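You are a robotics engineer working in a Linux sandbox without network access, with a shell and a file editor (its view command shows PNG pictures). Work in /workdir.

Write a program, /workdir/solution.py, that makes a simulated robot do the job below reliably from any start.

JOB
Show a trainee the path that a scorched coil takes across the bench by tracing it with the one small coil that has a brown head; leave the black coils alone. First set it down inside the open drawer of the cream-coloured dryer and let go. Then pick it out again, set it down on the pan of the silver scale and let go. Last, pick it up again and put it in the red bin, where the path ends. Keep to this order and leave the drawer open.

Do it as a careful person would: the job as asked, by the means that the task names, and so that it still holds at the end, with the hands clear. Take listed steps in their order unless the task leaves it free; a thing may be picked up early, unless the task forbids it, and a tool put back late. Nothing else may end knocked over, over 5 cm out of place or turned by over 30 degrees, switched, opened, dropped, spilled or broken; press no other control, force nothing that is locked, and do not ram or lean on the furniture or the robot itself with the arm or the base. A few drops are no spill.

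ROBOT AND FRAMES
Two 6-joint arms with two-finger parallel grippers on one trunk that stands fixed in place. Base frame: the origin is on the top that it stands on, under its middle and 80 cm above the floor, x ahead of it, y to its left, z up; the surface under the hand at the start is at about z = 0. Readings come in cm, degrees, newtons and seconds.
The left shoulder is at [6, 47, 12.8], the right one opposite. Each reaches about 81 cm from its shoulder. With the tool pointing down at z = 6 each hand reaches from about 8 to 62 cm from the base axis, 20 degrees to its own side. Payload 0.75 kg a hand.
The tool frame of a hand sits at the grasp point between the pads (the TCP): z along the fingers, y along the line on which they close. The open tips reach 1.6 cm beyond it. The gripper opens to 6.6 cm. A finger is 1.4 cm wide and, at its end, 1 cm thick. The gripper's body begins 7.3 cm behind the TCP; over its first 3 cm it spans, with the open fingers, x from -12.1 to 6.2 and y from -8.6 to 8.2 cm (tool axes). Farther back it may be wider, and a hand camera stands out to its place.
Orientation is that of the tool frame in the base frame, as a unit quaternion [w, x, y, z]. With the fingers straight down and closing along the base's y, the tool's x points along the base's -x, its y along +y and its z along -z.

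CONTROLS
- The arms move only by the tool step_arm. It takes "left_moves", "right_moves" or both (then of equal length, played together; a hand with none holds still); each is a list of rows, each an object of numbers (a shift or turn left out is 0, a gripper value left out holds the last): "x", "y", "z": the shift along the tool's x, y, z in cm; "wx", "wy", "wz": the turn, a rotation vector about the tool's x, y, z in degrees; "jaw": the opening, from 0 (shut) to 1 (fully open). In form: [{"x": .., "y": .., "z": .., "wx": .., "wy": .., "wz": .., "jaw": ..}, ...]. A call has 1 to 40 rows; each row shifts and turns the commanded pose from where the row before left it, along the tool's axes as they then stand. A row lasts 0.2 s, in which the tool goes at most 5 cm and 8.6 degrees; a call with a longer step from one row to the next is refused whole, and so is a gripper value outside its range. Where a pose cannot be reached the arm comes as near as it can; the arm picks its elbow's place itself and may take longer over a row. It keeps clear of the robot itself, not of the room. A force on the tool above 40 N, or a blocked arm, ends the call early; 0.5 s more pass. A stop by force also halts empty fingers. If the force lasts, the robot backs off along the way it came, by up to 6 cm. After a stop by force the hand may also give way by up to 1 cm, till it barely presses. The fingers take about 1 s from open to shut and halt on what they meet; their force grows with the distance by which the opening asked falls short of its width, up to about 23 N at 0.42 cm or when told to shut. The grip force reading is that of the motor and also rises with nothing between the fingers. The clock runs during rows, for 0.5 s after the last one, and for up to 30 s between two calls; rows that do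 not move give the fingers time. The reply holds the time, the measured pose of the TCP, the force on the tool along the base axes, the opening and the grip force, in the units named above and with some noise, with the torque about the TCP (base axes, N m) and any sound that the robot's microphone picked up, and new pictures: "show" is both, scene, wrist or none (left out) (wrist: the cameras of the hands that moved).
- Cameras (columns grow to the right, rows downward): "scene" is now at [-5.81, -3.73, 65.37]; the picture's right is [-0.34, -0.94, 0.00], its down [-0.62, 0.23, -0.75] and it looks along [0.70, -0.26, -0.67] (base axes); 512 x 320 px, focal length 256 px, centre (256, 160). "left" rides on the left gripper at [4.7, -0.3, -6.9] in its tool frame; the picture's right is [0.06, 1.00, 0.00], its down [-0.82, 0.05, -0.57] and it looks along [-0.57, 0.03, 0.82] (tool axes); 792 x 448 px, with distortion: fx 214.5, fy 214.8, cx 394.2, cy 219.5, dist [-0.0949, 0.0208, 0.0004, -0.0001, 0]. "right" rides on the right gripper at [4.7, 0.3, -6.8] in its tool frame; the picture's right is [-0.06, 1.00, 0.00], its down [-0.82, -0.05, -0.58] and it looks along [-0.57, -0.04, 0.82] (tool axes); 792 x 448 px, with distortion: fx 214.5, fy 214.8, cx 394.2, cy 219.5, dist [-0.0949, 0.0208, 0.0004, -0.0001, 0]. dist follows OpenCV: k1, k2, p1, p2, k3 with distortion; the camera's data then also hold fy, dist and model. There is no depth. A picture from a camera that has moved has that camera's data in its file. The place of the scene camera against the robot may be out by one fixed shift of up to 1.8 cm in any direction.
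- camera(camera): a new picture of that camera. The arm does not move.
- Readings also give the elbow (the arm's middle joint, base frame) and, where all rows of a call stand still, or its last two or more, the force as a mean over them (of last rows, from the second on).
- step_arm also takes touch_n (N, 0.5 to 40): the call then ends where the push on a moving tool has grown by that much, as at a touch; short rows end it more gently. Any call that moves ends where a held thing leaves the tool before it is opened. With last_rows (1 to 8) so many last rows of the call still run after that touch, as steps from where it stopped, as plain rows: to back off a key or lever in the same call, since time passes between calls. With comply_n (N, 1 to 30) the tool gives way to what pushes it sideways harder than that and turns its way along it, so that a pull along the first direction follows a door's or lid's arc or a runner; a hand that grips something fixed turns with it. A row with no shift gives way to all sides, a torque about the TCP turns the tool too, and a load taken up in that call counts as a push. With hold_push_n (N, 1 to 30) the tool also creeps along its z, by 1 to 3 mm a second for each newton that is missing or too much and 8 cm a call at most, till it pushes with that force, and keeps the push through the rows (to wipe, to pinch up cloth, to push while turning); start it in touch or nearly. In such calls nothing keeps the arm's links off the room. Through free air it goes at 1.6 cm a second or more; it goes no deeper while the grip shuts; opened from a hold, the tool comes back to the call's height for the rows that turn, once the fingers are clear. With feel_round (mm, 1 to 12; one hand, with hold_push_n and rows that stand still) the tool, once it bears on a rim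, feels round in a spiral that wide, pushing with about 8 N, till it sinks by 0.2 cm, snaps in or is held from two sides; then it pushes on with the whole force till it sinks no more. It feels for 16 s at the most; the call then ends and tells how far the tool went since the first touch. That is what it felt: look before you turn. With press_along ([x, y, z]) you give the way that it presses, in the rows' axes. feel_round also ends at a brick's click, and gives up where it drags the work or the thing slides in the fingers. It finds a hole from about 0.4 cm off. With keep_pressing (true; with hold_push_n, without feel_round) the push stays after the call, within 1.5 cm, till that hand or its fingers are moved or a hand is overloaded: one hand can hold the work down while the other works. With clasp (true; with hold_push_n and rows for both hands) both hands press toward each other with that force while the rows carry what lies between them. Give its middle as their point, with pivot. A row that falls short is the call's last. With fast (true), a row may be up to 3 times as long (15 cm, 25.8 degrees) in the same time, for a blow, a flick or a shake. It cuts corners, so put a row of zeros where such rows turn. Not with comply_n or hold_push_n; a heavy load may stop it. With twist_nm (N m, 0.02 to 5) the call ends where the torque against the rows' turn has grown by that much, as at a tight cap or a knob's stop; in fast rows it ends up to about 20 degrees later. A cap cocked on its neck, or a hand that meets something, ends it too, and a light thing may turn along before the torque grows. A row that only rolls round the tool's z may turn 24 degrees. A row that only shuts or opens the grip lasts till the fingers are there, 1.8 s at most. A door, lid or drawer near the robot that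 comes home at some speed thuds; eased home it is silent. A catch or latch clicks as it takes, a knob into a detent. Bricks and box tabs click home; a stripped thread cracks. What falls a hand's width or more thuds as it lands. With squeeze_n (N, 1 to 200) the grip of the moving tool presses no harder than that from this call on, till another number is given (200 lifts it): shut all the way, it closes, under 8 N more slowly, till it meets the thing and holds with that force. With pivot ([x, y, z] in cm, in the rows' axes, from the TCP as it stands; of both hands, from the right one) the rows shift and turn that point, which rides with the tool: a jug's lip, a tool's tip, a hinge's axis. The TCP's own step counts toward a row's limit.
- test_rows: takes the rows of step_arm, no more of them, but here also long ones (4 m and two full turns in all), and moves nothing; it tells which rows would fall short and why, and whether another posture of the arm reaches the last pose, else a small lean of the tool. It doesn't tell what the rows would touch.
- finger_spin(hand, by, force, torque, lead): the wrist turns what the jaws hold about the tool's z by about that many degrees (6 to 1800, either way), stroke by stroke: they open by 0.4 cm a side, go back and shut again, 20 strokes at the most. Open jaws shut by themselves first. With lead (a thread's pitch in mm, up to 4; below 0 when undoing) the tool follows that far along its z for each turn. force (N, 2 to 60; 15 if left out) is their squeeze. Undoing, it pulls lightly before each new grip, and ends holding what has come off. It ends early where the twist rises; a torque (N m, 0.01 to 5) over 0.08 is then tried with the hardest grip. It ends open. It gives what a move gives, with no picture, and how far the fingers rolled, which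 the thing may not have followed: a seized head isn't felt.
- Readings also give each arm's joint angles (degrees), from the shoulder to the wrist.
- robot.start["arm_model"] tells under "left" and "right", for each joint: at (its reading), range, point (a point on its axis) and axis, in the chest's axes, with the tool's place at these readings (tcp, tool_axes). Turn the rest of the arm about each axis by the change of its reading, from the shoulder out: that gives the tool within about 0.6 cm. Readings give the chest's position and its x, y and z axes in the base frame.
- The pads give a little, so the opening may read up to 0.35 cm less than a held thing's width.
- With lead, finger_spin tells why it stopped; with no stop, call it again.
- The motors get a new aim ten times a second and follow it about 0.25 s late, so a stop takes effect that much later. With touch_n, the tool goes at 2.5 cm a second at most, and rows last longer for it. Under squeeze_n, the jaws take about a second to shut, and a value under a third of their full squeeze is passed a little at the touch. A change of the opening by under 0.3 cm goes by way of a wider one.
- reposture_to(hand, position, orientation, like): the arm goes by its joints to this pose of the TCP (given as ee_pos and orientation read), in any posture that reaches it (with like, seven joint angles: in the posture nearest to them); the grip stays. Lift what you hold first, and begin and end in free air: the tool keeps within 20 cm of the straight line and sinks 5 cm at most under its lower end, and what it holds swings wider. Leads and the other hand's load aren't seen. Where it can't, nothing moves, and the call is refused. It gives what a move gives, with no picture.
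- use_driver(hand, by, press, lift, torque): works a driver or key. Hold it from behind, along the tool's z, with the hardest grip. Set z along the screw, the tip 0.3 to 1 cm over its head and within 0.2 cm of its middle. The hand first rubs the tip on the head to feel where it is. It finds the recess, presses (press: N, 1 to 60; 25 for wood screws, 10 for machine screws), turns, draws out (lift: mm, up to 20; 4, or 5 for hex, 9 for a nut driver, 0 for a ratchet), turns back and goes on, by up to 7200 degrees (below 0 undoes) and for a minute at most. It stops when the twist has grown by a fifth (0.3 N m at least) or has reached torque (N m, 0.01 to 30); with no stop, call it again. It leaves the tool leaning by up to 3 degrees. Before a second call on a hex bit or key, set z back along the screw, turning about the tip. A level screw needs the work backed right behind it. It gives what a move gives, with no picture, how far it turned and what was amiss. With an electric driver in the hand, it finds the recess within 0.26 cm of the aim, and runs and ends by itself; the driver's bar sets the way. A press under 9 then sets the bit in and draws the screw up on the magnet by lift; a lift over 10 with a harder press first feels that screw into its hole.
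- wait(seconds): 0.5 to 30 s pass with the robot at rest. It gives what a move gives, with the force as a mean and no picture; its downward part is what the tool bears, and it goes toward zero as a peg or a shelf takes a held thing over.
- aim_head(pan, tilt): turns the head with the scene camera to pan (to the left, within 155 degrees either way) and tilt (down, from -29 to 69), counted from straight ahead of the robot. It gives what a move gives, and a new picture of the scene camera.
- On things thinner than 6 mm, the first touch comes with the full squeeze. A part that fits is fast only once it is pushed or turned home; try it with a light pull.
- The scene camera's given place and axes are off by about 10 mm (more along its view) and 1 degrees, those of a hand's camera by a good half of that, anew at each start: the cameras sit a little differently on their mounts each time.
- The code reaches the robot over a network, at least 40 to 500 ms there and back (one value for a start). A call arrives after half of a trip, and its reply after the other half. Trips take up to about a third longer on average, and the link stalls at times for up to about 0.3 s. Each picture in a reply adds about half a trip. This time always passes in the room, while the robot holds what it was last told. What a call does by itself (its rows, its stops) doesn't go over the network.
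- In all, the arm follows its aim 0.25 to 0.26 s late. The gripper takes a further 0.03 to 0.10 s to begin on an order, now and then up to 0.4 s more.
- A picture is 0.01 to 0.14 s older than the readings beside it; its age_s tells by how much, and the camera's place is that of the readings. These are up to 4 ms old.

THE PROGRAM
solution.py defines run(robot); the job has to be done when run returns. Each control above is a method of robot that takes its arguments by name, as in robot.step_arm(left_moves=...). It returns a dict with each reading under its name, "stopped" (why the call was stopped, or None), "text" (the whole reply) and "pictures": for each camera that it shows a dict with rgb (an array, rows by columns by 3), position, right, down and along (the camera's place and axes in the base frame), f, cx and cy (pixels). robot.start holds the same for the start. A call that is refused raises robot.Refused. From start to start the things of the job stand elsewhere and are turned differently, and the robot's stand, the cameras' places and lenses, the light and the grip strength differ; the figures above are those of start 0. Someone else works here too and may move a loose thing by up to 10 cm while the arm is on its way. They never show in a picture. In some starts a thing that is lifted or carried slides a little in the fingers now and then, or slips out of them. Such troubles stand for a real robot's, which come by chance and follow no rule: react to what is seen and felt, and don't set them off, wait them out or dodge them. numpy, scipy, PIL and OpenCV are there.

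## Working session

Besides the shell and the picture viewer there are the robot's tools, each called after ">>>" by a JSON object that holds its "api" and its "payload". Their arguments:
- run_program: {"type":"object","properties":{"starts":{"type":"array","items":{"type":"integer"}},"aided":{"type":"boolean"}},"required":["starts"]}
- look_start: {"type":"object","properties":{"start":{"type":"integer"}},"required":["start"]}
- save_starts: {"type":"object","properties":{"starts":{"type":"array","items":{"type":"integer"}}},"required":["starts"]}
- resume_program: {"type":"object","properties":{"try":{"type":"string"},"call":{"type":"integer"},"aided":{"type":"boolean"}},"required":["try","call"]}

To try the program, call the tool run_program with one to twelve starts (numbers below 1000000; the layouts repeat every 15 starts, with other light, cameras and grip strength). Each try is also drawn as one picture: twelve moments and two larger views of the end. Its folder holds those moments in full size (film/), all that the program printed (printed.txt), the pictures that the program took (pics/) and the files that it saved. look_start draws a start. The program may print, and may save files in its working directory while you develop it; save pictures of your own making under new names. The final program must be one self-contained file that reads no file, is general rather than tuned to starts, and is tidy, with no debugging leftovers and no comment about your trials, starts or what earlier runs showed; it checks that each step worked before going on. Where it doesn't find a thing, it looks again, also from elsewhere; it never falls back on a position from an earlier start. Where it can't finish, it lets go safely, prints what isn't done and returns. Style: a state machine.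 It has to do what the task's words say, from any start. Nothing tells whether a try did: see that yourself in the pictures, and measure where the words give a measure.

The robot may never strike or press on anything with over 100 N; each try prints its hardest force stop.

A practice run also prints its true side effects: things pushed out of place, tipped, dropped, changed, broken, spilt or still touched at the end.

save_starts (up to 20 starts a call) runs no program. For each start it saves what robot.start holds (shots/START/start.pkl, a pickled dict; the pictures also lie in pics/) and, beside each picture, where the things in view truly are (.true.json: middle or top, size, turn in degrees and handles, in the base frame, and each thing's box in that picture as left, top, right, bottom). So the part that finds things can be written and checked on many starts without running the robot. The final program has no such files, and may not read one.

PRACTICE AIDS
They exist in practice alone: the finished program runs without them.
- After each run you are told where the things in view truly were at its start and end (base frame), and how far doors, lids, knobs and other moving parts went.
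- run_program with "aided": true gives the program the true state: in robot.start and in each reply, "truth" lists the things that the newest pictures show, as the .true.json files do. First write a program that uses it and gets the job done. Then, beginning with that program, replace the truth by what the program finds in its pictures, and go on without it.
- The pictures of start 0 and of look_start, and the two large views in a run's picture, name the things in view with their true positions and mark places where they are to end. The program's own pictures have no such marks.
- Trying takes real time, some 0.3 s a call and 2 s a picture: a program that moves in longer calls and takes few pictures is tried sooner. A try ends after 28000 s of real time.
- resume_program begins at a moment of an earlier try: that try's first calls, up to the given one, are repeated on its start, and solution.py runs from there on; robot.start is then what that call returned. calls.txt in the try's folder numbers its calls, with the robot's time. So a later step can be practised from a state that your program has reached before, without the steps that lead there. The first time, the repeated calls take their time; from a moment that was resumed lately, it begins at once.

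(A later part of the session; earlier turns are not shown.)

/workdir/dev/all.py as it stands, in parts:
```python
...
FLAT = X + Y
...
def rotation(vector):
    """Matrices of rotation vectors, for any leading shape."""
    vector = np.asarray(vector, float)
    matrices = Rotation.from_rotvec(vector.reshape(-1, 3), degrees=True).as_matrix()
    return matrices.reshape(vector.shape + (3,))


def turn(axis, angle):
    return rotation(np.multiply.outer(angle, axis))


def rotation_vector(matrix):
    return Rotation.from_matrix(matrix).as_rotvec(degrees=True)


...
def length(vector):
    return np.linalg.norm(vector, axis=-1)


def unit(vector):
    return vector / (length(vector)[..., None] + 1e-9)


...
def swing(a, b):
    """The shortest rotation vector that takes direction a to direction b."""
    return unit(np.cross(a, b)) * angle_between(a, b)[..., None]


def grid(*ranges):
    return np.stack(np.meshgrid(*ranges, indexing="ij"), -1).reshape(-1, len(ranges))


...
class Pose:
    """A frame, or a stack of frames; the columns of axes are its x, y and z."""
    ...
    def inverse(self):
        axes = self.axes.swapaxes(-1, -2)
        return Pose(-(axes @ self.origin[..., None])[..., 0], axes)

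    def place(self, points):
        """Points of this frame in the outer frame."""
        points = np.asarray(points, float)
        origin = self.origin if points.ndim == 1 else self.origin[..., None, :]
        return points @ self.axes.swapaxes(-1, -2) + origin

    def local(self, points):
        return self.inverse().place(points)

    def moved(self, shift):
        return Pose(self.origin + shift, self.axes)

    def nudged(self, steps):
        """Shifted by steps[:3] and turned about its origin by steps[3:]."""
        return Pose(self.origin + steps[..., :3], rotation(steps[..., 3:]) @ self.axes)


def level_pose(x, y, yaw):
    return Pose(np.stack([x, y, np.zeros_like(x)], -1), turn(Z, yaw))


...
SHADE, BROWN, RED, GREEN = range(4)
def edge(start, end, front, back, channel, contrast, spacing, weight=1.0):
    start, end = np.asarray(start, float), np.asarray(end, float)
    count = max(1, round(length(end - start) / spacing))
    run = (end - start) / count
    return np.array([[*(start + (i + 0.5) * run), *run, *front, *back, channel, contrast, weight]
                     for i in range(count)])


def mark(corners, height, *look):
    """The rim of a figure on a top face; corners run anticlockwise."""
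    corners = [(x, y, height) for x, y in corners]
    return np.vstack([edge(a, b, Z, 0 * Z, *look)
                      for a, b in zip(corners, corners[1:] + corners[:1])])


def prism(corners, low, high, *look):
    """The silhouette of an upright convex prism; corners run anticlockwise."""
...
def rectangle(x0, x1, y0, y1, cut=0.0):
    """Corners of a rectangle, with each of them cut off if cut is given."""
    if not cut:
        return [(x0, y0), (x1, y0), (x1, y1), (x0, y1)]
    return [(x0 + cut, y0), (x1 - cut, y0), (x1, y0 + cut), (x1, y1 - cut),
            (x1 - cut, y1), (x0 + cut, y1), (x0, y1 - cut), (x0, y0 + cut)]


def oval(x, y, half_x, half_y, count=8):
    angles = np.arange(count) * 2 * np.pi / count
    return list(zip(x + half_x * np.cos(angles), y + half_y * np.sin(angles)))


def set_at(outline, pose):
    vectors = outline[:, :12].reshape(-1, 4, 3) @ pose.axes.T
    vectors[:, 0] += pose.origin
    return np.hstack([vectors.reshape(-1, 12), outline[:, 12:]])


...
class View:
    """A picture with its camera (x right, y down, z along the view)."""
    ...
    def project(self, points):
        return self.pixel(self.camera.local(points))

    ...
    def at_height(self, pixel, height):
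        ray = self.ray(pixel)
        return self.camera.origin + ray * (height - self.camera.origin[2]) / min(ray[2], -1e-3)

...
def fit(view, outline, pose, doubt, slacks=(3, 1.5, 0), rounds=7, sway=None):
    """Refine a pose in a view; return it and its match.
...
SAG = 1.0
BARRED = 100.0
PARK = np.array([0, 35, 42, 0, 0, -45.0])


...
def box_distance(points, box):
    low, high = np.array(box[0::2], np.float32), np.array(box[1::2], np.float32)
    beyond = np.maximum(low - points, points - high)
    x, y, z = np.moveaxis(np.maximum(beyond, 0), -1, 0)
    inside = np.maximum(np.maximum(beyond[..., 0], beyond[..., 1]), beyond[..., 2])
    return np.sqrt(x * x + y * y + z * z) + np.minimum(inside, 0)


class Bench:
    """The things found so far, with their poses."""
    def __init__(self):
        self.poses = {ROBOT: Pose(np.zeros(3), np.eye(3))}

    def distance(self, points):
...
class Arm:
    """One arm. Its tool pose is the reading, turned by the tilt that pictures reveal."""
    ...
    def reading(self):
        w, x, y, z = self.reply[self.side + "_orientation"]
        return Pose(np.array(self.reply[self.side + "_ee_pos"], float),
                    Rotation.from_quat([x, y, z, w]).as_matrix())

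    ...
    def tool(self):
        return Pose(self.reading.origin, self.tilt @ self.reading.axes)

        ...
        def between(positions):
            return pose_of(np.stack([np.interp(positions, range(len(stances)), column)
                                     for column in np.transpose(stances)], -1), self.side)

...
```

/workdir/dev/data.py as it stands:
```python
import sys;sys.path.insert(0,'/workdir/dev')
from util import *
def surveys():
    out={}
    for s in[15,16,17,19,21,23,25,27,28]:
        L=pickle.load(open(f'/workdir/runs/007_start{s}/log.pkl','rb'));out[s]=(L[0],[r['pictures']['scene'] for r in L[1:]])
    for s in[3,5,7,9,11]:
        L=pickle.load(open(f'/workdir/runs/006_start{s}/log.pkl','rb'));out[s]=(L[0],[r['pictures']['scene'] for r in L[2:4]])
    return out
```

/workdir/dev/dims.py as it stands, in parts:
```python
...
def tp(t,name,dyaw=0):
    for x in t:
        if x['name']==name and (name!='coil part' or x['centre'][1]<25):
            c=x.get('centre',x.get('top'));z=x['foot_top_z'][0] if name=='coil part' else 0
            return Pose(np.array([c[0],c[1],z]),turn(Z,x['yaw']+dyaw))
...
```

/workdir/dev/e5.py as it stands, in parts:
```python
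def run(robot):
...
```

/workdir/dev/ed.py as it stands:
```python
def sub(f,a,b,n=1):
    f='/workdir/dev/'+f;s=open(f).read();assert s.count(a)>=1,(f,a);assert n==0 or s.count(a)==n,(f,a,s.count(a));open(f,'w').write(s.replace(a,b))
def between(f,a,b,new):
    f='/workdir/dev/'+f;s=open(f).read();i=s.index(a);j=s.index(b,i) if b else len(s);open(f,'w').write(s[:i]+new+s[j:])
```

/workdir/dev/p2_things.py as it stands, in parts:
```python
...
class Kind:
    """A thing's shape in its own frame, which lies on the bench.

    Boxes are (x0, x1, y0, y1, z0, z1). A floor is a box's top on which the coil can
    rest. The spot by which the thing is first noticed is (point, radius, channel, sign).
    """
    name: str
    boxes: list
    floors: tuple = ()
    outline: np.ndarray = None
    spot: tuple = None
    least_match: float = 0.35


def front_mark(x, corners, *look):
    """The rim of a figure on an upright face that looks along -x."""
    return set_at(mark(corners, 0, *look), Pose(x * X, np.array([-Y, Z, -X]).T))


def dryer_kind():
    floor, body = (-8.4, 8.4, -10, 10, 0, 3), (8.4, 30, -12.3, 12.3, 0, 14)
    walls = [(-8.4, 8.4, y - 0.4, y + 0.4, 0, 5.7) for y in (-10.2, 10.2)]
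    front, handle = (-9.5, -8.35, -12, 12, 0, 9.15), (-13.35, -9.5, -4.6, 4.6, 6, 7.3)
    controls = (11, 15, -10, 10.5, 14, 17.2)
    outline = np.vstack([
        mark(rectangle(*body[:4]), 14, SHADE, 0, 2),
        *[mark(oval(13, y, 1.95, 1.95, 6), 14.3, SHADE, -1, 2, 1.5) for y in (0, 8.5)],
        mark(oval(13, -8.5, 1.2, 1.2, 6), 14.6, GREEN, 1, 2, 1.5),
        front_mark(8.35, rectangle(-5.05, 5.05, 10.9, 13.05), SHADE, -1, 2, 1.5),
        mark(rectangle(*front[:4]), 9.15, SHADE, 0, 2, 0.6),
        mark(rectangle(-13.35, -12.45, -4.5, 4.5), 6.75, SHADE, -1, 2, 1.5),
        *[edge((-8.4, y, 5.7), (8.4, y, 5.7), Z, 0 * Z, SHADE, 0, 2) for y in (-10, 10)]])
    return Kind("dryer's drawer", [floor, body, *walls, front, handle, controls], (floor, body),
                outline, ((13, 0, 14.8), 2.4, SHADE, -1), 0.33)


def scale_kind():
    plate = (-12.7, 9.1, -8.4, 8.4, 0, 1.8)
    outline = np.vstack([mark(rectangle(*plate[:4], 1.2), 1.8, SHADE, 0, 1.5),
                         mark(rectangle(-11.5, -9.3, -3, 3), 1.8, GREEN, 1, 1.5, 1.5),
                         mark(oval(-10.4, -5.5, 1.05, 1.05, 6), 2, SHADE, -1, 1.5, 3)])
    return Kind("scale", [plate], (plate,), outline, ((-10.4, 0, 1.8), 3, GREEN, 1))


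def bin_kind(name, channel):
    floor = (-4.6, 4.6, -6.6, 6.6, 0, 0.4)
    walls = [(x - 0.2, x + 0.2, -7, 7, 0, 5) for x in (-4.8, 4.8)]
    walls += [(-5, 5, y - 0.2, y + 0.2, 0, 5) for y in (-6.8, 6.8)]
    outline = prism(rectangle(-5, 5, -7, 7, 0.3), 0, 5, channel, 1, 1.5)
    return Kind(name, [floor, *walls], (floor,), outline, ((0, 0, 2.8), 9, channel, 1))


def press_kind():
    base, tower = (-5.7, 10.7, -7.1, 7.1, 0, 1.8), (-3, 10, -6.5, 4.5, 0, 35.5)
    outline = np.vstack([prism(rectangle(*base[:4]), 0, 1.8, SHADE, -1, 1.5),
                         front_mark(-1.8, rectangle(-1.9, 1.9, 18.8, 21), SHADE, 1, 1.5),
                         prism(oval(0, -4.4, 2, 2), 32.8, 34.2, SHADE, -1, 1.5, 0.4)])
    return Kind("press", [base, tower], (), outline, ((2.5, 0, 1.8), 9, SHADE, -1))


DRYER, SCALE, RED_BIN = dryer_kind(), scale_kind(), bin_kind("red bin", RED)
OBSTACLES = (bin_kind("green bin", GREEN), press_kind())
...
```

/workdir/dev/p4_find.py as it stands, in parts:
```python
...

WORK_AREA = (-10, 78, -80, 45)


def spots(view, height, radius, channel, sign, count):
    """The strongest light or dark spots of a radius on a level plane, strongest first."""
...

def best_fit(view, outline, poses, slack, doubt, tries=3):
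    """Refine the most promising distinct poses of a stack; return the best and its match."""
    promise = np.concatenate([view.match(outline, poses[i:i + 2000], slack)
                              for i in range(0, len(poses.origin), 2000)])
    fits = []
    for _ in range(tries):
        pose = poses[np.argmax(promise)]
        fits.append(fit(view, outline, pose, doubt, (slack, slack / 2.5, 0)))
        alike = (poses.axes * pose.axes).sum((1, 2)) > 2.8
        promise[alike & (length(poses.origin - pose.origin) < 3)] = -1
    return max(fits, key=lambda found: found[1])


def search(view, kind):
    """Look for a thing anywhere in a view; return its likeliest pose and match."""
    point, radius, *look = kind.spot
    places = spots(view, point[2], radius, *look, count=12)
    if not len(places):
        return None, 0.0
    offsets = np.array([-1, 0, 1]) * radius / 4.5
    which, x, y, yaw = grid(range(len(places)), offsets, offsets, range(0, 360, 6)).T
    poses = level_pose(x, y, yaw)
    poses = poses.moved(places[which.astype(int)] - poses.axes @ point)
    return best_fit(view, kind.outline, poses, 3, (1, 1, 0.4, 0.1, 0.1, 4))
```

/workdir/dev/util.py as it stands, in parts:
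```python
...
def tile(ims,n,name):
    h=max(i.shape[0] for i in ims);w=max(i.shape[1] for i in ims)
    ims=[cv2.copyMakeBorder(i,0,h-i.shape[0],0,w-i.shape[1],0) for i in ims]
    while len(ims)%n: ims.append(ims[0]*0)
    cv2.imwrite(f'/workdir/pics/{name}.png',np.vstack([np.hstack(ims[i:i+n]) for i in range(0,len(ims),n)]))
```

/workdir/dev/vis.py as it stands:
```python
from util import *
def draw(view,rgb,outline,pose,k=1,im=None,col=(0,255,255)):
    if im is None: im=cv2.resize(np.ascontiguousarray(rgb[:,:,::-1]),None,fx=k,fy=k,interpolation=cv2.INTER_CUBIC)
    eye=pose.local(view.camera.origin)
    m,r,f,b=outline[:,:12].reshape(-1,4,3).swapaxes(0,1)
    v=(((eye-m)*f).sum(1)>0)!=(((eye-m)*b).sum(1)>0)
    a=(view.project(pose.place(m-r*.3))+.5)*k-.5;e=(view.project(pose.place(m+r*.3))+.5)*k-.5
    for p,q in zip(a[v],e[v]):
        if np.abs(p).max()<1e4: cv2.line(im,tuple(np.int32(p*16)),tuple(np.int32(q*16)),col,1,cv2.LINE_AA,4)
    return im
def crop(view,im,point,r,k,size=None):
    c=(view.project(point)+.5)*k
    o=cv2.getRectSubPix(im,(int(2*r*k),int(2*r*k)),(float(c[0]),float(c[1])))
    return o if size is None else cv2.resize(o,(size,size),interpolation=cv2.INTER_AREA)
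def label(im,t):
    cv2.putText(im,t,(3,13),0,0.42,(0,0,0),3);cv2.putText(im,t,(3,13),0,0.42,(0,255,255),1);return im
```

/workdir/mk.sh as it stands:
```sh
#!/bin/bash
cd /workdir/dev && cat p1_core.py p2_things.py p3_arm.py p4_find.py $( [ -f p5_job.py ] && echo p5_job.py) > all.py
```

View /workdir/pics/m1.png

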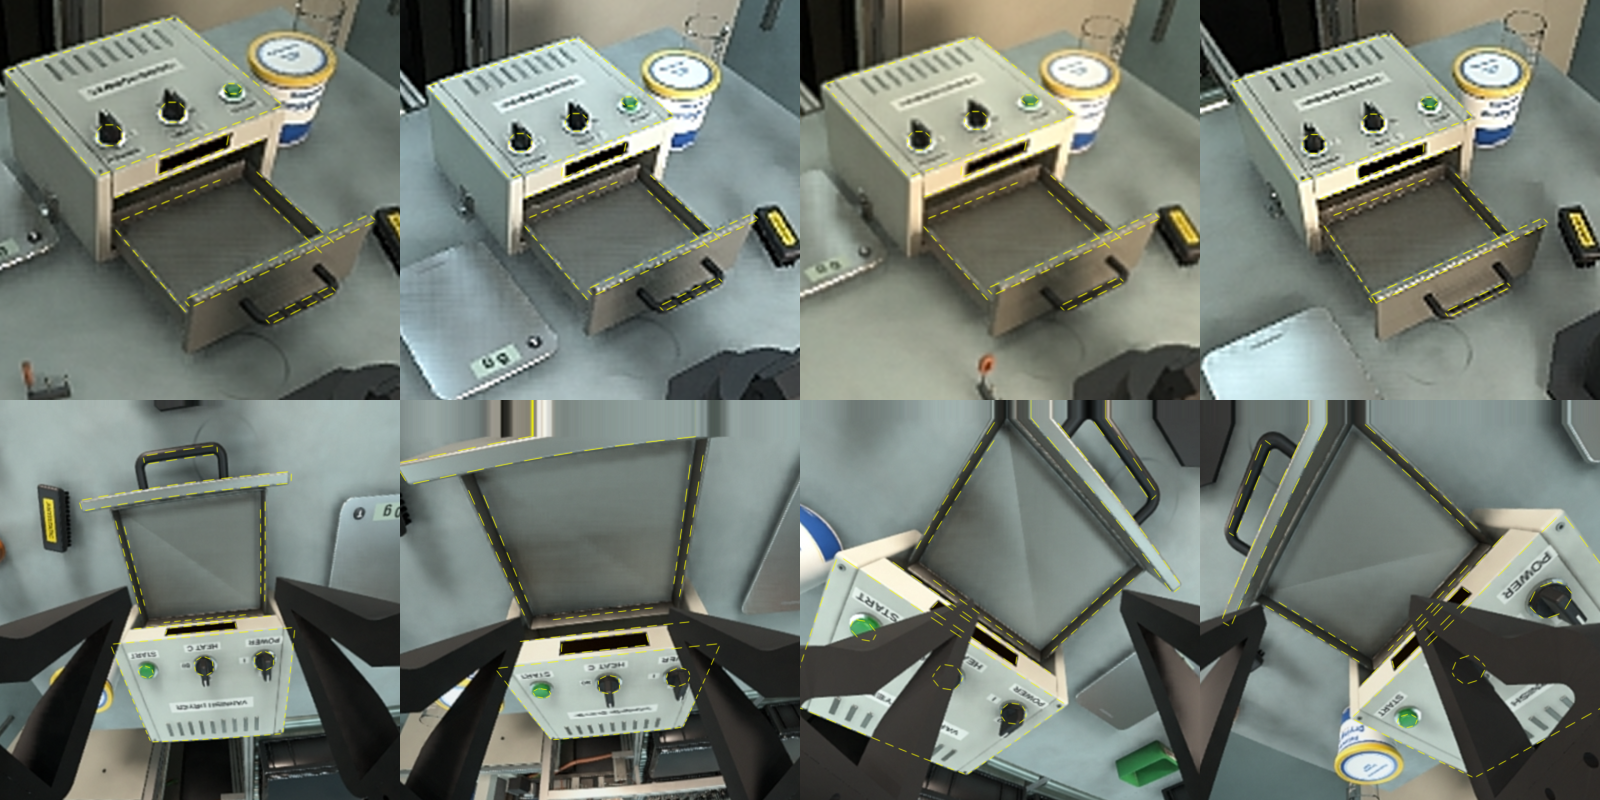

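```bash
cd /workdir && PYTHONPATH=dev python - <<'E'
from ed import *
between('p2_things.py','def dryer_kind','def scale_kind','''def dryer_kind():
    floor, body = (-8.4, 8.4, -10.3, 10.3, 0, 3), (8.4, 31.3, -12.7, 12.7, 0, 14)
    walls = [(-8.4, 8.4, y - 0.3, y + 0.3, 0, 6) for y in (-10.5, 10.5)]
    front, handle = (-9.5, -8.35, -12.4, 12.4, 0, 10.2), (-13.35, -9.5, -4.6, 4.6, 6, 7.3)
    controls = (11, 15, -10, 10.5, 14, 17.2)
    outline = np.vstack([
        mark(rectangle(*body[:4]), 14, SHADE, 0, 2),
        *[prism(oval(13, y, 1.45, 1.45, 6), 14.3, 15.2, SHADE, -1, 2, 1.5) for y in (0, 8.5)],
        mark(oval(13, -8.5, 1.2, 1.2, 6), 15, GREEN, 1, 2, 2),
        front_mark(8.4, rectangle(-5, 5, 10.9, 13.05), SHADE, -1, 2, 1.5),
        edge((8.4, -10.8, 10.05), (8.4, 10.8, 10.05), -X, 0 * X, SHADE, -1, 2),
        mark(rectangle(*front[:4]), 10.2, SHADE, 0, 2, 0.6),
        mark(rectangle(-13.35, -12.45, -4.5, 4.5), 6.75, SHADE, -1, 2, 1.5),
        *[edge((-7, y, 5.45), (8.4, y, 5.45), Z, 0 * Z, SHADE, 0, 2, 0.6) for y in (-10.45, 10.45)],
        edge((-6, -10.3, 3), (8, -10.3, 3), Y, 0 * Y, SHADE, 1, 2),
        edge((8, 10.3, 3), (-6, 10.3, 3), -Y, 0 * Y, SHADE, 1, 2)])
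    return Kind("dryer's drawer", [floor, body, *walls, front, handle, controls], (floor, body),
                outline, ((13, 0, 14.8), 2.4, SHADE, -1))


''')
between('p2_things.py','DRYER, SCALE, RED_BIN',None,'''def robot_kind():
    mast = [(-5, 5, -5, 5, 0, 2.5), (-3.5, 3.5, -3.5, 3.5, 0, 9), (-2.3, 2.3, -2.3, 2.3, 0, 70)]
    bases = [(x0, x1, y - half, y + half, 0, top) for y in (-47, 47) for x0, x1, half, top in
             ((-5, 14.5, 10, 1.5), (0, 12, 4.5, 16), (1.5, 10.5, 6, 16), (-15, 0, 5, 8))]
    return Kind("robot", mast + bases)


STATIONS = (dryer_kind(), scale_kind(), bin_kind("red bin", RED))
OBSTACLES = (bin_kind("green bin", GREEN), press_kind())
ROBOT = robot_kind()

# The coil is a bar with three pins; its head is a flat ring on the last pin.
# Its frame lies in the ring, with x along the bar and z up the pins.
COIL_BAR = (-4.25, 0.35, -0.35, 0.35, -5.33, -4.03)
COIL_RING = oval(0, 0, 0.9, 1.37, 12)
COIL_MIDDLE = np.array([-1.95, 0, -2.7])
COIL_OUTLINE = np.vstack([prism(rectangle(*COIL_BAR[:4]), *COIL_BAR[4:], SHADE, -1, 0.45),
                          set_at(prism(COIL_RING, -0.3, 0.3, BROWN, 1, 0.6),
                                 Pose(np.zeros(3), np.array([Y, Z, X]).T))])
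COIL_HULL = np.vstack([grid(*np.reshape(COIL_BAR, (3, 2))), [(0, y, z) for y, z in COIL_RING]])
COIL_BALLS = np.array([(x, 0, -4.7, 0.7, 2.5) for x in (-3.7, -0.2)])
# The ways in which it rests, by the direction that points down: upright, on a side, on end.
COIL_RESTS = unit(np.array([-Z, Y - 0.1 * Z, -Y - 0.1 * Z, X]))


@dataclass(frozen=True)
class Grip:
    """Where and along which axis of the coil the fingers close."""
    point: tuple
    axis: np.ndarray
    width: float
    cost: float


GRIPS = (Grip((0, 0, 0), X, 0.6, 0), Grip((0, 0, 0), Y, 1.8, 2.5),
         Grip((-3.2, 0, -4.7), Y, 0.7, 4))
''')
sub('p2_things.py',"    least_match: float = 0.35\n","")
between('p4_find.py','def best_fit','def search','''def best_fits(view, outline, poses, slack, doubt, tries=3):
    """Refine the most promising distinct poses of a stack; return (pose, match), best first."""
    promise = np.concatenate([view.match(outline, poses[i:i + 2000], slack)
                              for i in range(0, len(poses.origin), 2000)])
    fits = []
    for _ in range(tries):
        pose = poses[np.argmax(promise)]
        fits.append(fit(view, outline, pose, doubt, (slack, slack / 2.5, 0)))
        alike = (poses.axes * pose.axes).sum((1, 2)) > 2.8
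        promise[alike & (length(poses.origin - pose.origin) < 3)] = -1
    return sorted(fits, key=lambda found: -found[1])


''')
sub('p4_find.py',"    return best_fit(view, kind.outline, poses, 3, (1, 1, 0.4, 0.1, 0.1, 4))\n",'''    return best_fits(view, kind.outline, poses, 3, (1, 1, 0.4, 0.1, 0.1, 4))[0]


def search_near(view, kind, pose):
    """Look for a thing that may have been shifted from a pose."""
    offsets = np.arange(-12, 12.1, 1.5)
    steps = grid(offsets, offsets, [0], [0], [0], range(-40, 41, 8))
    return best_fits(view, kind.outline, pose.nudged(steps), 7.5, (0.8, 0.8, 0.7, 0.1, 0.1, 3))[0]


def lowest(axes):
    """How far the coil reaches below its ring when turned by axes."""
    return (axes[..., 2, :] @ COIL_HULL.T).min(-1)


def search_coil(view, bench, slack, known=None):
    """Fit the coil, in each way that it can rest, to the brown patches of a view."""
    brown = cv2.GaussianBlur(view.channels[BROWN], (0, 0), 0.7) * view.clear
    guesses = [] if known is None else [Pose(known.origin[None], known.axes[None])]
    for level in (0.12, 0.24, 0.36):
        _, _, stats, centres = cv2.connectedComponentsWithStats(np.uint8(brown > level))
        for area, pixel in zip(stats[1:, cv2.CC_STAT_AREA], centres[1:]):
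            for rest, floor in product(COIL_RESTS, bench.floor_heights()) if area > 2 else ():
                axes = rotation(swing(rest, -Z))
                ring = view.at_height(pixel, floor - lowest(axes))
                size = area * (view.camera.local(ring)[2] / view.focal[0]) ** 2
                if 0.3 < size < 9 and bench.has_floor(ring, floor):
                    guesses.append(Pose(np.tile(ring, (36, 1)), turn(Z, range(0, 360, 10)) @ axes))
    if not guesses:
        return []
    poses = Pose(np.vstack([g.origin for g in guesses]), np.vstack([g.axes for g in guesses]))
    return best_fits(view, COIL_OUTLINE, poses, slack, (0.4, 0.4, 0.6, 1.5, 1.5, 5), tries=4)


class HandCamera:
    """The camera on an arm; its place on the hand is measured by the fingers that it sees."""

    def __init__(self, arm):
        self.arm = arm
        self.mount = arm.reading.inverse() @ View(arm.reply["pictures"][arm.side]).camera
        self.best_match = 0.0
        self.develop()

    def look(self):
        self.arm.rest(show="wrist")
        return self.develop()

    def develop(self):
        view, opening = View(self.arm.reply["pictures"][self.arm.side]), self.arm.opening
        view.camera = self.mount
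        if opening > 3:
            hand, match = fit(view, self.finger_outline(opening), ORIGIN,
                              (0.5, 0.5, 0.7, 0.3, 0.3, 0.5), (9, 4.5, 1.5, 0), 9, sway=0)
            if match > self.best_match:
                self.mount, self.best_match = hand.inverse() @ self.mount, match
        view.camera = self.mount
        self.hide_fingers(view, opening)
        view.camera, view.pivot, view.sway = self.arm.tool @ self.mount, self.arm.tool.origin, 3.0
        return view

    @staticmethod
    def finger_outline(opening):
        corners = np.array([(0.73, 1.9, -1), (0.48, 0.03, 1.6), (-0.48, 0.03, 1.6), (-1.83, 0.4, -2)])
        corners += opening / 2 * Y
        return np.vstack([edge(a, b, X - Z, 0 * Z, SHADE, -1, 0.25, weight)
                          for finger in (corners, corners[::-1] * [1, -1, 1])
                          for a, b, weight in zip(finger, finger[1:], (1, 3, 1))])

    @staticmethod
    def hide_fingers(view, opening):
        corners = np.array([(-2.6, 0.3, -5), (-1.83, 0.25, -2), (-0.5, -0.1, 1.7), (0.6, -0.1, 1.7),
                            (0.95, 2.6, -2), (2.4, 0.9, -4.3), (2.5, 9, -4.4), (0, 9, -6.5)])
        rim = np.vstack([np.linspace(a, b, 6) for a, b in zip(corners, corners[1:])])
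        clear = np.ones(view.clear.shape, np.uint8)
        for sign in (-1, 1):
            pixels = view.project((rim + opening / 2 * Y) * [1, sign, 1])
            skirt = [(pixels[-1, 0], 2000), (pixels[0, 0], 2000)]
            cv2.fillPoly(clear, [np.int32(np.vstack([pixels, skirt]))], 0)
        clear[400:] = 0
        view.clear = cv2.erode(clear, np.ones((5, 5))).astype(np.float32)
''')
sub('p1_core.py',"def level_pose","ORIGIN = Pose(np.zeros(3), np.eye(3))\n\n\ndef level_pose")
sub('p3_arm.py','''{ROBOT: Pose(np.zeros(3), np.eye(3))}
''','''{ROBOT: ORIGIN}

    def floor_heights(self):
        return sorted({0, *(floor[5] for kind in self.poses for floor in kind.floors)})

    def has_floor(self, point, height):
        """Whether something could bear the coil at that height under or beside a point."""
        if height == 0:
            return box_distance(point * FLAT, (*WORK_AREA, -1, 1)) < 0
        return any(floor[5] == height and box_distance(pose.local(point) * FLAT, floor) < 3
                   for kind, pose in self.poses.items() for floor in kind.floors)
''')
sub('p4_find.py','WORK_AREA = (-10, 78, -80, 45)\n\n\n','')
sub('p3_arm.py','BARRED = 100.0\n','BARRED = 100.0\nWORK_AREA = (-10, 78, -80, 45)\n')
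sub('p1_core.py','return rotation(np.multiply.outer(angle, axis))','return rotation(np.multiply.outer(np.array(angle, float), axis))')
E
./mk.sh; cat > t9.py <<'E'
import sys,time;sys.path.insert(0,'dev')
from data import *
from dims import tp
from vis import *
from all import *
ims=[]
for s,(S,P) in surveys().items():
    D=tp(S['truth'],'dryer drawer tray',90);C=tp(S['truth'],'coil part');ring=C.place([1.95,0,5.33])
    T=[D,tp(S['truth'],'parts scale pan',90),tp(S['truth'],'reject bin'),None,D.moved([-6.1,67.4,0])]
    V=[View(p) for p in P[:2]];B=Bench();line=f'{s:2d}';t0=time.time()
    for k,t in zip(STATIONS+OBSTACLES,T):
        F=[search(v,k) for v in V];po,m=max(F,key=lambda f:f[1]);B.poses[k]=po
        e=po.origin-(t.origin if t else 0)
        line+=f' | {F[0][1]:.2f} {F[1][1]:.2f} {length(e):.1f}'
    print(line,f'{time.time()-t0:.1f}');t0=time.time()
    for v in V:
        F=search_coil(v,B,1.5);print('      ',' | '.join(f'{m:.2f} d{length(p.origin-ring):.1f} a{length(rotation_vector(p.axes@C.axes.T)):.0f}' for p,m in F),f'{time.time()-t0:.1f}');t0=time.time()
E
python t9.py
```

```text
15 | 0.62 0.58 2.5 | 0.47 0.51 3.0 | 0.74 0.76 2.6 | 0.64 0.69 74.6 | 0.53 0.59 2.6 15.1
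       0.65 d2.0 a5 | 0.60 d2.0 a8 | 0.35 d36.6 a162 | 0.32 d49.3 a139 1.9
       0.66 d3.0 a5 | 0.49 d39.0 a169 | 0.46 d56.0 a76 | 0.42 d62.4 a158 2.5
16 | 0.63 0.52 0.9 | 0.50 0.51 1.0 | 0.78 0.79 1.0 | 0.76 0.76 46.9 | 0.57 0.58 1.0 14.8
       0.65 d0.7 a1 | 0.47 d84.1 a94 | 0.45 d76.2 a92 | 0.43 d71.3 a154 1.9
       0.48 d84.2 a96 | 0.44 d76.5 a165 | 0.42 d76.6 a93 | 0.41 d72.0 a155 2.2
17 | 0.59 0.59 1.5 | 0.54 0.47 2.1 | 0.74 0.75 1.1 | 0.77 0.77 51.5 | 0.52 0.50 2.3 13.6
       0.60 d1.4 a1 | 0.54 d77.7 a11 | 0.53 d76.4 a171 | 0.39 d68.9 a122 1.8
       0.59 d1.2 a0 | 0.48 d77.1 a170 | 0.46 d32.1 a170 | 0.44 d32.1 a13 2.2
19 | 0.62 0.62 1.9 | 0.63 0.54 1.5 | 0.76 0.72 1.6 | 0.78 0.76 51.0 | 0.56 0.56 2.0 12.0
       0.50 d53.6 a149 | 0.48 d1.5 a2 | 0.44 d57.0 a148 | 0.40 d51.4 a41 1.8
       0.52 d2.0 a3 | 0.44 d50.0 a136 | 0.42 d46.4 a41 | 0.39 d49.8 a34 2.1
21 | 0.62 0.62 1.1 | 0.52 0.51 0.3 | 0.67 0.65 1.0 | 0.41 0.50 73.2 | 0.61 0.58 0.9 10.8
       0.68 d0.9 a1 | 0.48 d42.6 a111 | 0.48 d73.8 a103 | 0.45 d73.9 a93 1.6
       0.69 d1.0 a0 | 0.46 d77.1 a84 | 0.46 d41.6 a104 | 0.46 d41.9 a84 2.1
23 | 0.64 0.55 2.1 | 0.53 0.51 2.1 | 0.78 0.76 2.0 | 0.79 0.78 54.2 | 0.50 0.52 2.1 10.1
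       0.65 d1.8 a3 | 0.49 d70.6 a96 | 0.46 d65.4 a136 | 0.24 d39.6 a59 2.1
       0.63 d2.0 a4 | 0.49 d70.5 a101 | 0.43 d65.4 a132 | 0.42 d58.1 a127 3.3
25 | 0.63 0.62 1.9 | 0.58 0.51 1.6 | 0.79 0.78 1.7 | 0.78 0.77 42.5 | 0.47 0.51 6.8 11.0
       0.62 d1.6 a2 | 0.46 d55.5 a93 | 0.43 d54.1 a160 | 0.42 d49.1 a147 1.7
       0.61 d2.4 a2 | 0.45 d49.5 a40 | 0.41 d47.7 a148 | 0.40 d44.3 a150 1.9
27 | 0.60 0.61 1.4 | 0.44 0.45 1.2 | 0.76 0.74 1.2 | 0.76 0.74 39.4 | 0.55 0.47 1.4 11.3
       0.66 d1.6 a2 | 0.48 d80.5 a170 | 0.41 d6.4 a134 | 0.40 d1.8 a111 1.3
       0.69 d1.4 a5 | 0.69 d1.4 a3 | 0.43 d1.6 a124 | 0.37 d7.0 a126 1.5
28 | 0.62 0.61 1.5 | 0.49 0.47 1.2 | 0.78 0.76 0.8 | 0.73 0.71 44.5 | 0.58 0.57 0.7 10.7
       0.66 d0.8 a2 | 0.48 d52.6 a125 | 0.45 d52.6 a106 | 0.42 d45.5 a77 1.7
       0.68 d1.2 a3 | 0.52 d52.1 a108 | 0.50 d51.9 a125 | 0.22 d58.9 a105 2.4
 3 | 0.61 0.63 2.2 | 0.49 0.49 1.9 | 0.79 0.78 1.7 | 0.68 0.71 72.0 | 0.57 0.58 1.7 13.1
       0.62 d1.9 a2 | 0.47 d4.6 a86 | 0.43 d53.1 a78 | 0.33 d42.5 a132 2.0
       0.64 d1.9 a5 | 0.49 d5.0 a86 | 0.47 d39.0 a138 | 0.44 d61.1 a150 1.6
 5 | 0.61 0.63 2.9 | 0.55 0.53 3.1 | 0.74 0.73 2.7 | 0.76 0.77 53.0 | 0.57 0.59 2.6 10.9
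       0.58 d3.2 a2 | 0.42 d62.4 a175 | 0.40 d68.3 a136 | 0.39 d65.3 a89 1.7
       0.64 d2.6 a2 | 0.48 d78.1 a138 | 0.47 d39.5 a137 | 0.45 d39.0 a47 1.9
 7 | 0.58 0.55 1.6 | 0.53 0.55 1.4 | 0.78 0.75 1.2 | 0.61 0.59 58.1 | 0.44 0.57 1.5 10.1
       0.54 d1.2 a1 | 0.45 d60.7 a135 | 0.43 d52.5 a10 | 0.22 d66.7 a91 1.4
       0.65 d1.3 a1 | 0.49 d65.3 a135 | 0.47 d62.5 a137 | 0.44 d81.9 a144 1.3
 9 | 0.59 0.60 2.7 | 0.48 0.45 1.8 | 0.71 0.69 1.1 | 0.45 0.44 74.0 | 0.57 0.55 1.8 11.7
       0.54 d1.6 a3 | 0.44 d67.9 a168 | 0.43 d68.4 a172 | 0.41 d64.8 a7 1.6
       0.60 d2.5 a5 | 0.51 d41.2 a157 | 0.46 d41.1 a31 | 0.45 d40.5 a149 2.1
11 | 0.58 0.58 1.1 | 0.48 0.51 1.0 | 0.75 0.73 0.9 | 0.53 0.53 62.6 | 0.55 0.60 1.1 11.9
       0.66 d0.7 a1 | 0.52 d56.3 a118 | 0.48 d0.4 a136 | 0.46 d44.1 a47 2.3
       0.61 d1.1 a2 | 0.49 d40.8 a86 | 0.49 d1.0 a142 | 0.46 d40.8 a169 1.7
```

```bash
cd /workdir && cat > t13.py <<'E'
import sys,time;sys.path.insert(0,'dev')
from data import *
from dims import tp
from vis import *
from all import *
ims=[]
for s,(S,P) in surveys().items():
    if s not in(17,19,28,9,11,7,25): continue
    D=tp(S['truth'],'dryer drawer tray',90);C=tp(S['truth'],'coil part');ring=C.place([1.95,0,5.33])
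    B=Bench();B.poses.update(zip(STATIONS,[D,tp(S['truth'],'parts scale pan',90),tp(S['truth'],'reject bin')]))
    for p in P[:2]:
        v=View(p)
        for po,m in search_coil(v,B,1.5)[:3]:
            parts=[v.match(COIL_OUTLINE[COIL_OUTLINE[:,12]==c],Pose(po.origin[None],po.axes[None]),unseen=0)[0] for c in(SHADE,BROWN)]
            ims.append(label(crop(v,draw(v,p['rgb'],COIL_OUTLINE,po,5),po.place(COIL_MIDDLE),18,5),f'{s} {m:.2f} b{parts[0]:.2f} r{parts[1]:.2f}'))
tile(ims,9,'m1')
E
python t13.py
```

```text
(no output)
```

View /workdir/pics/m1.png

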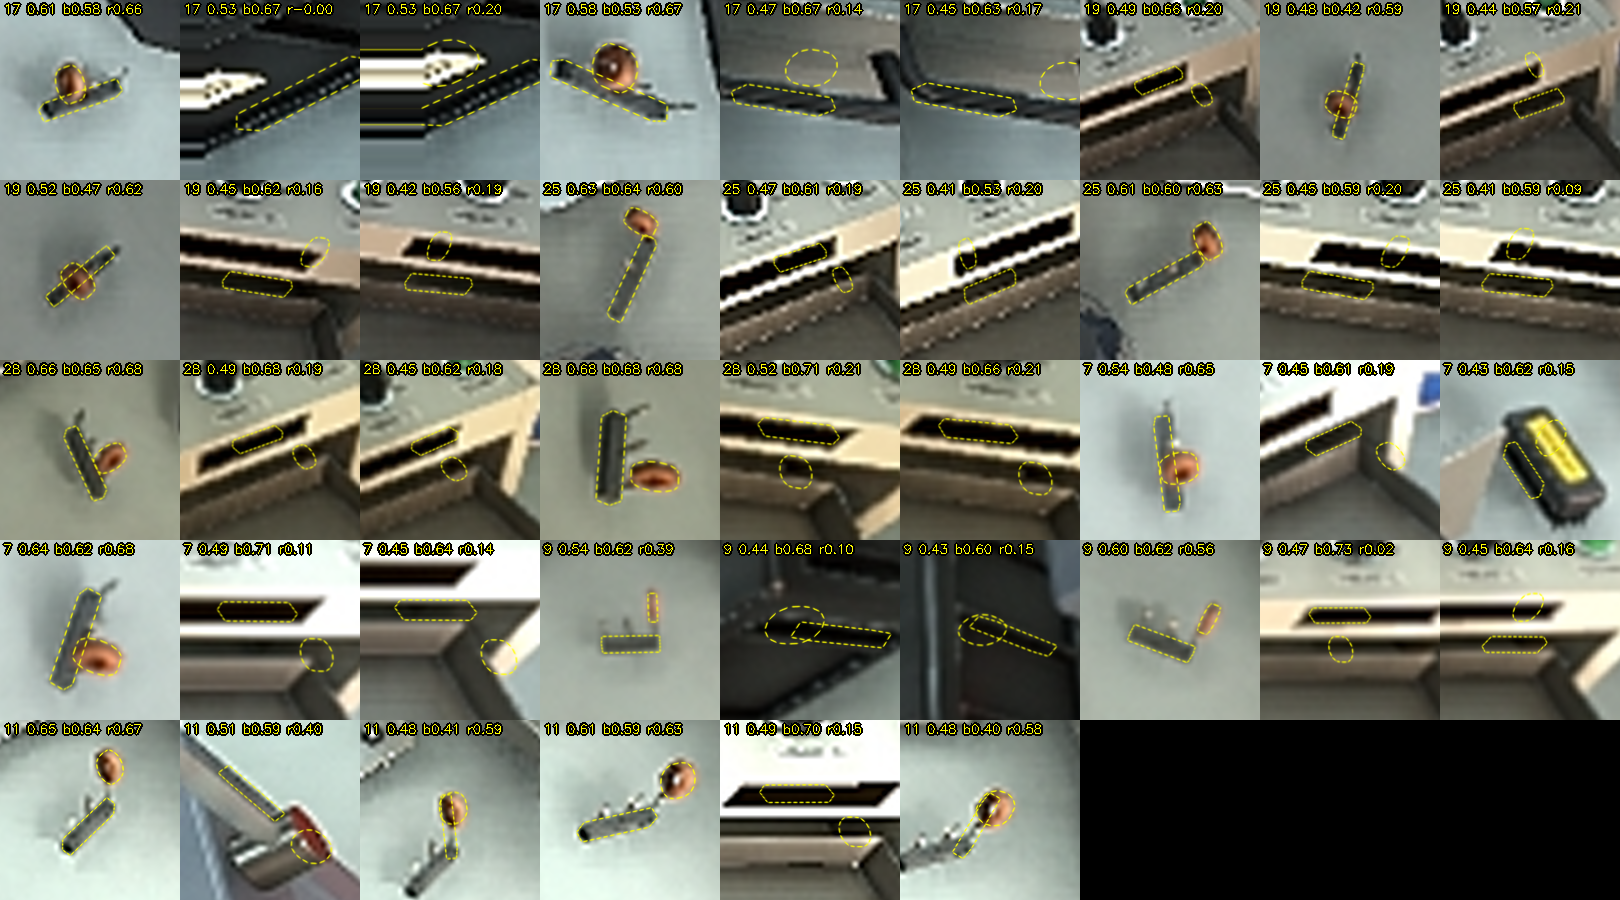

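```bash
cd /workdir && PYTHONPATH=dev python - <<'E'
from ed import *
sub('p2_things.py','''COIL_OUTLINE = np.vstack([prism(rectangle(*COIL_BAR[:4]), *COIL_BAR[4:], SHADE, -1, 0.45),
                          set_at(prism(COIL_RING, -0.3, 0.3, BROWN, 1, 0.6),
                                 Pose(np.zeros(3), np.array([Y, Z, X]).T))])
''','''BAR_OUTLINE = prism(rectangle(*COIL_BAR[:4]), *COIL_BAR[4:], SHADE, -1, 0.45)
RING_OUTLINE = set_at(prism(COIL_RING, -0.3, 0.3, BROWN, 1, 0.6, 1.5),
                      Pose(np.zeros(3), np.array([Y, Z, X]).T))
COIL_OUTLINE = np.vstack([BAR_OUTLINE, RING_OUTLINE])
''')
sub('p4_find.py','''    return best_fits(view, COIL_OUTLINE, poses, slack, (0.4, 0.4, 0.6, 1.5, 1.5, 5), tries=4)
''','''    fits = best_fits(view, COIL_OUTLINE, poses, slack, (0.4, 0.4, 0.6, 1.5, 1.5, 5), tries=4)
    return [(pose, match) for pose, match in fits
            if min(view.match(part, pose[None], unseen=0.1) for part in (BAR_OUTLINE, RING_OUTLINE)) > 0.25]
''')
sub('p4_find.py',"[Pose(known.origin[None], known.axes[None])]","[known[None]]")
E
./mk.sh; cat > t14.py <<'E'
import sys,time;sys.path.insert(0,'dev')
from data import *
from dims import tp
from vis import *
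from all import *
class R: pass
ims=[]
for run,idx in[('004_start0',None),('006_start7',[1,21,22,23,24,25]),('006_start9',[1,21,22,23,24,25])]:
    L=pickle.load(open(f'runs/{run}/log.pkl','rb'));r=R();r.start=S=L[0];arm=Arm(r,'right');cam=HandCamera(arm)
    B=Bench();B.poses.update(zip(STATIONS,[tp(S['truth'],'dryer drawer tray',90),tp(S['truth'],'parts scale pan',90),tp(S['truth'],'reject bin')]))
    for n in idx or [i for i,x in enumerate(L) if 'right' in x['pictures'] and 'time' in x and x['right_opening']>2]:
        arm.reply=L[n];v=cam.develop();t0=time.time();F=search_coil(v,B,4.5);rgb=L[n]['pictures']['right']['rgb']
        if not F: print(run,n,'none');continue
        po,m=F[0];parts=[v.match(o,po[None],unseen=0.1)[0] for o in(BAR_OUTLINE,RING_OUTLINE)]
        print(run,n,f'{cam.best_match:.2f}',cam.mount.origin,[round(f[1],2) for f in F],po.origin,rotation_vector(po.axes),f'{time.time()-t0:.1f}')
        ims.append(label(crop(v,draw(v,rgb,COIL_OUTLINE,po,2),po.place(COIL_MIDDLE),70,2,260),f'{run[-6:]}/{n} {m:.2f} b{parts[0]:.2f} r{parts[1]:.2f}'))
tile(ims,6,'m1')
E
python t14.py
```

```text
004_start0 0 0.55 [ 4.94  0.36 -7.98] [0.56, 0.54, 0.43] [ 29.98 -19.98   5.52] [-1.33  1.75 70.87] 1.2
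004_start0 1 0.77 [ 4.74  0.31 -8.05] [0.58] [ 29.7  -20.07   5.56] [ 1.87 -0.08 73.32] 1.1
004_start0 21 0.77 [ 4.74  0.31 -8.05] [0.63, 0.58, 0.44, 0.34] [ 32.62 -49.5    8.24] [ 1.24 -0.37 90.51] 1.1
004_start0 22 0.77 [ 4.74  0.31 -8.05] [0.66, 0.63] [ 32.66 -49.42   8.33] [ 2.41  0.68 92.74] 1.3
004_start0 23 0.77 [ 4.74  0.31 -8.05] [0.73, 0.66, 0.47, 0.4] [ 32.39 -49.26   8.74] [ 1.02 -1.89 91.9 ] 1.2
004_start0 44 0.77 [ 4.74  0.31 -8.05] [0.6, 0.6, 0.29] [ 58.8  -22.07   7.19] [  3.24   1.92 112.93] 1.6
004_start0 45 0.77 [ 4.74  0.31 -8.05] [0.66, 0.45, 0.41] [ 58.63 -22.12   7.43] [  1.69  -0.6  110.72] 1.4
004_start0 46 0.77 [ 4.74  0.31 -8.05] [0.71, 0.63, 0.52] [ 58.43 -22.13   7.53] [  1.91  -1.14 110.83] 1.4
004_start0 66 0.77 [ 4.74  0.31 -8.05] [0.42, 0.41, 0.38, 0.36] [59.39  1.85  0.99] [-76.41  41.18 -52.03] 1.5
004_start0 67 0.77 [ 4.74  0.31 -8.05] [0.64, 0.39, 0.33] [48.18  0.8   5.92] [  3.08   1.46 137.4 ] 1.6
006_start7 1 0.77 [ 4.06  0.5  -7.87] [0.32, 0.31] [41.42  9.68  1.43] [-65.74  66.17 -71.03] 1.6
006_start7 21 0.77 [ 4.06  0.5  -7.87] [0.55] [  5.35 -19.85   4.36] [ -3.48  -1.66 151.82] 1.3
006_start7 22 0.77 [ 4.06  0.5  -7.87] [0.54, 0.32] [  5.46 -20.13   5.1 ] [  1.8   -1.09 155.04] 1.8
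006_start7 23 0.80 [ 3.96  0.53 -7.88] [0.6, 0.35, 0.33] [  5.35 -20.37   5.28] [  1.1   -1.72 152.42] 1.6
006_start7 24 0.80 [ 3.96  0.53 -7.88] [0.62, 0.39, 0.32, 0.31] [  5.31 -20.5    5.54] [  1.01  -1.28 153.54] 1.5
006_start7 25 0.80 [ 3.96  0.53 -7.88] [0.68, 0.49, 0.46, 0.39] [  5.16 -20.55   5.62] [  0.35  -0.64 153.57] 1.8
006_start9 1 0.80 [ 4.95  0.29 -7.12] [0.56, 0.52, 0.48] [ 33.45 -24.14   5.26] [   2.47    0.89 -131.58] 1.2
006_start9 21 0.80 [ 4.95  0.29 -7.12] [0.4] [68.11  1.59  1.7 ] [ 81.64 -40.04 -60.4 ] 1.7
006_start9 22 0.80 [ 4.95  0.29 -7.12] [0.49] [ 30.67 -26.59   5.48] [  -0.3     5.08 -127.32] 1.7
006_start9 23 0.80 [ 4.95  0.29 -7.12] [0.54] [ 30.84 -27.04   5.59] [  -0.22    5.55 -126.85] 1.4
006_start9 24 0.80 [ 4.95  0.29 -7.12] [0.6] [ 30.94 -27.28   5.47] [   1.09    4.33 -126.3 ] 1.0
006_start9 25 0.80 [ 4.95  0.29 -7.12] [0.58] [ 30.29 -27.54   5.51] [   1.63    2.67 -125.35] 1.2
```

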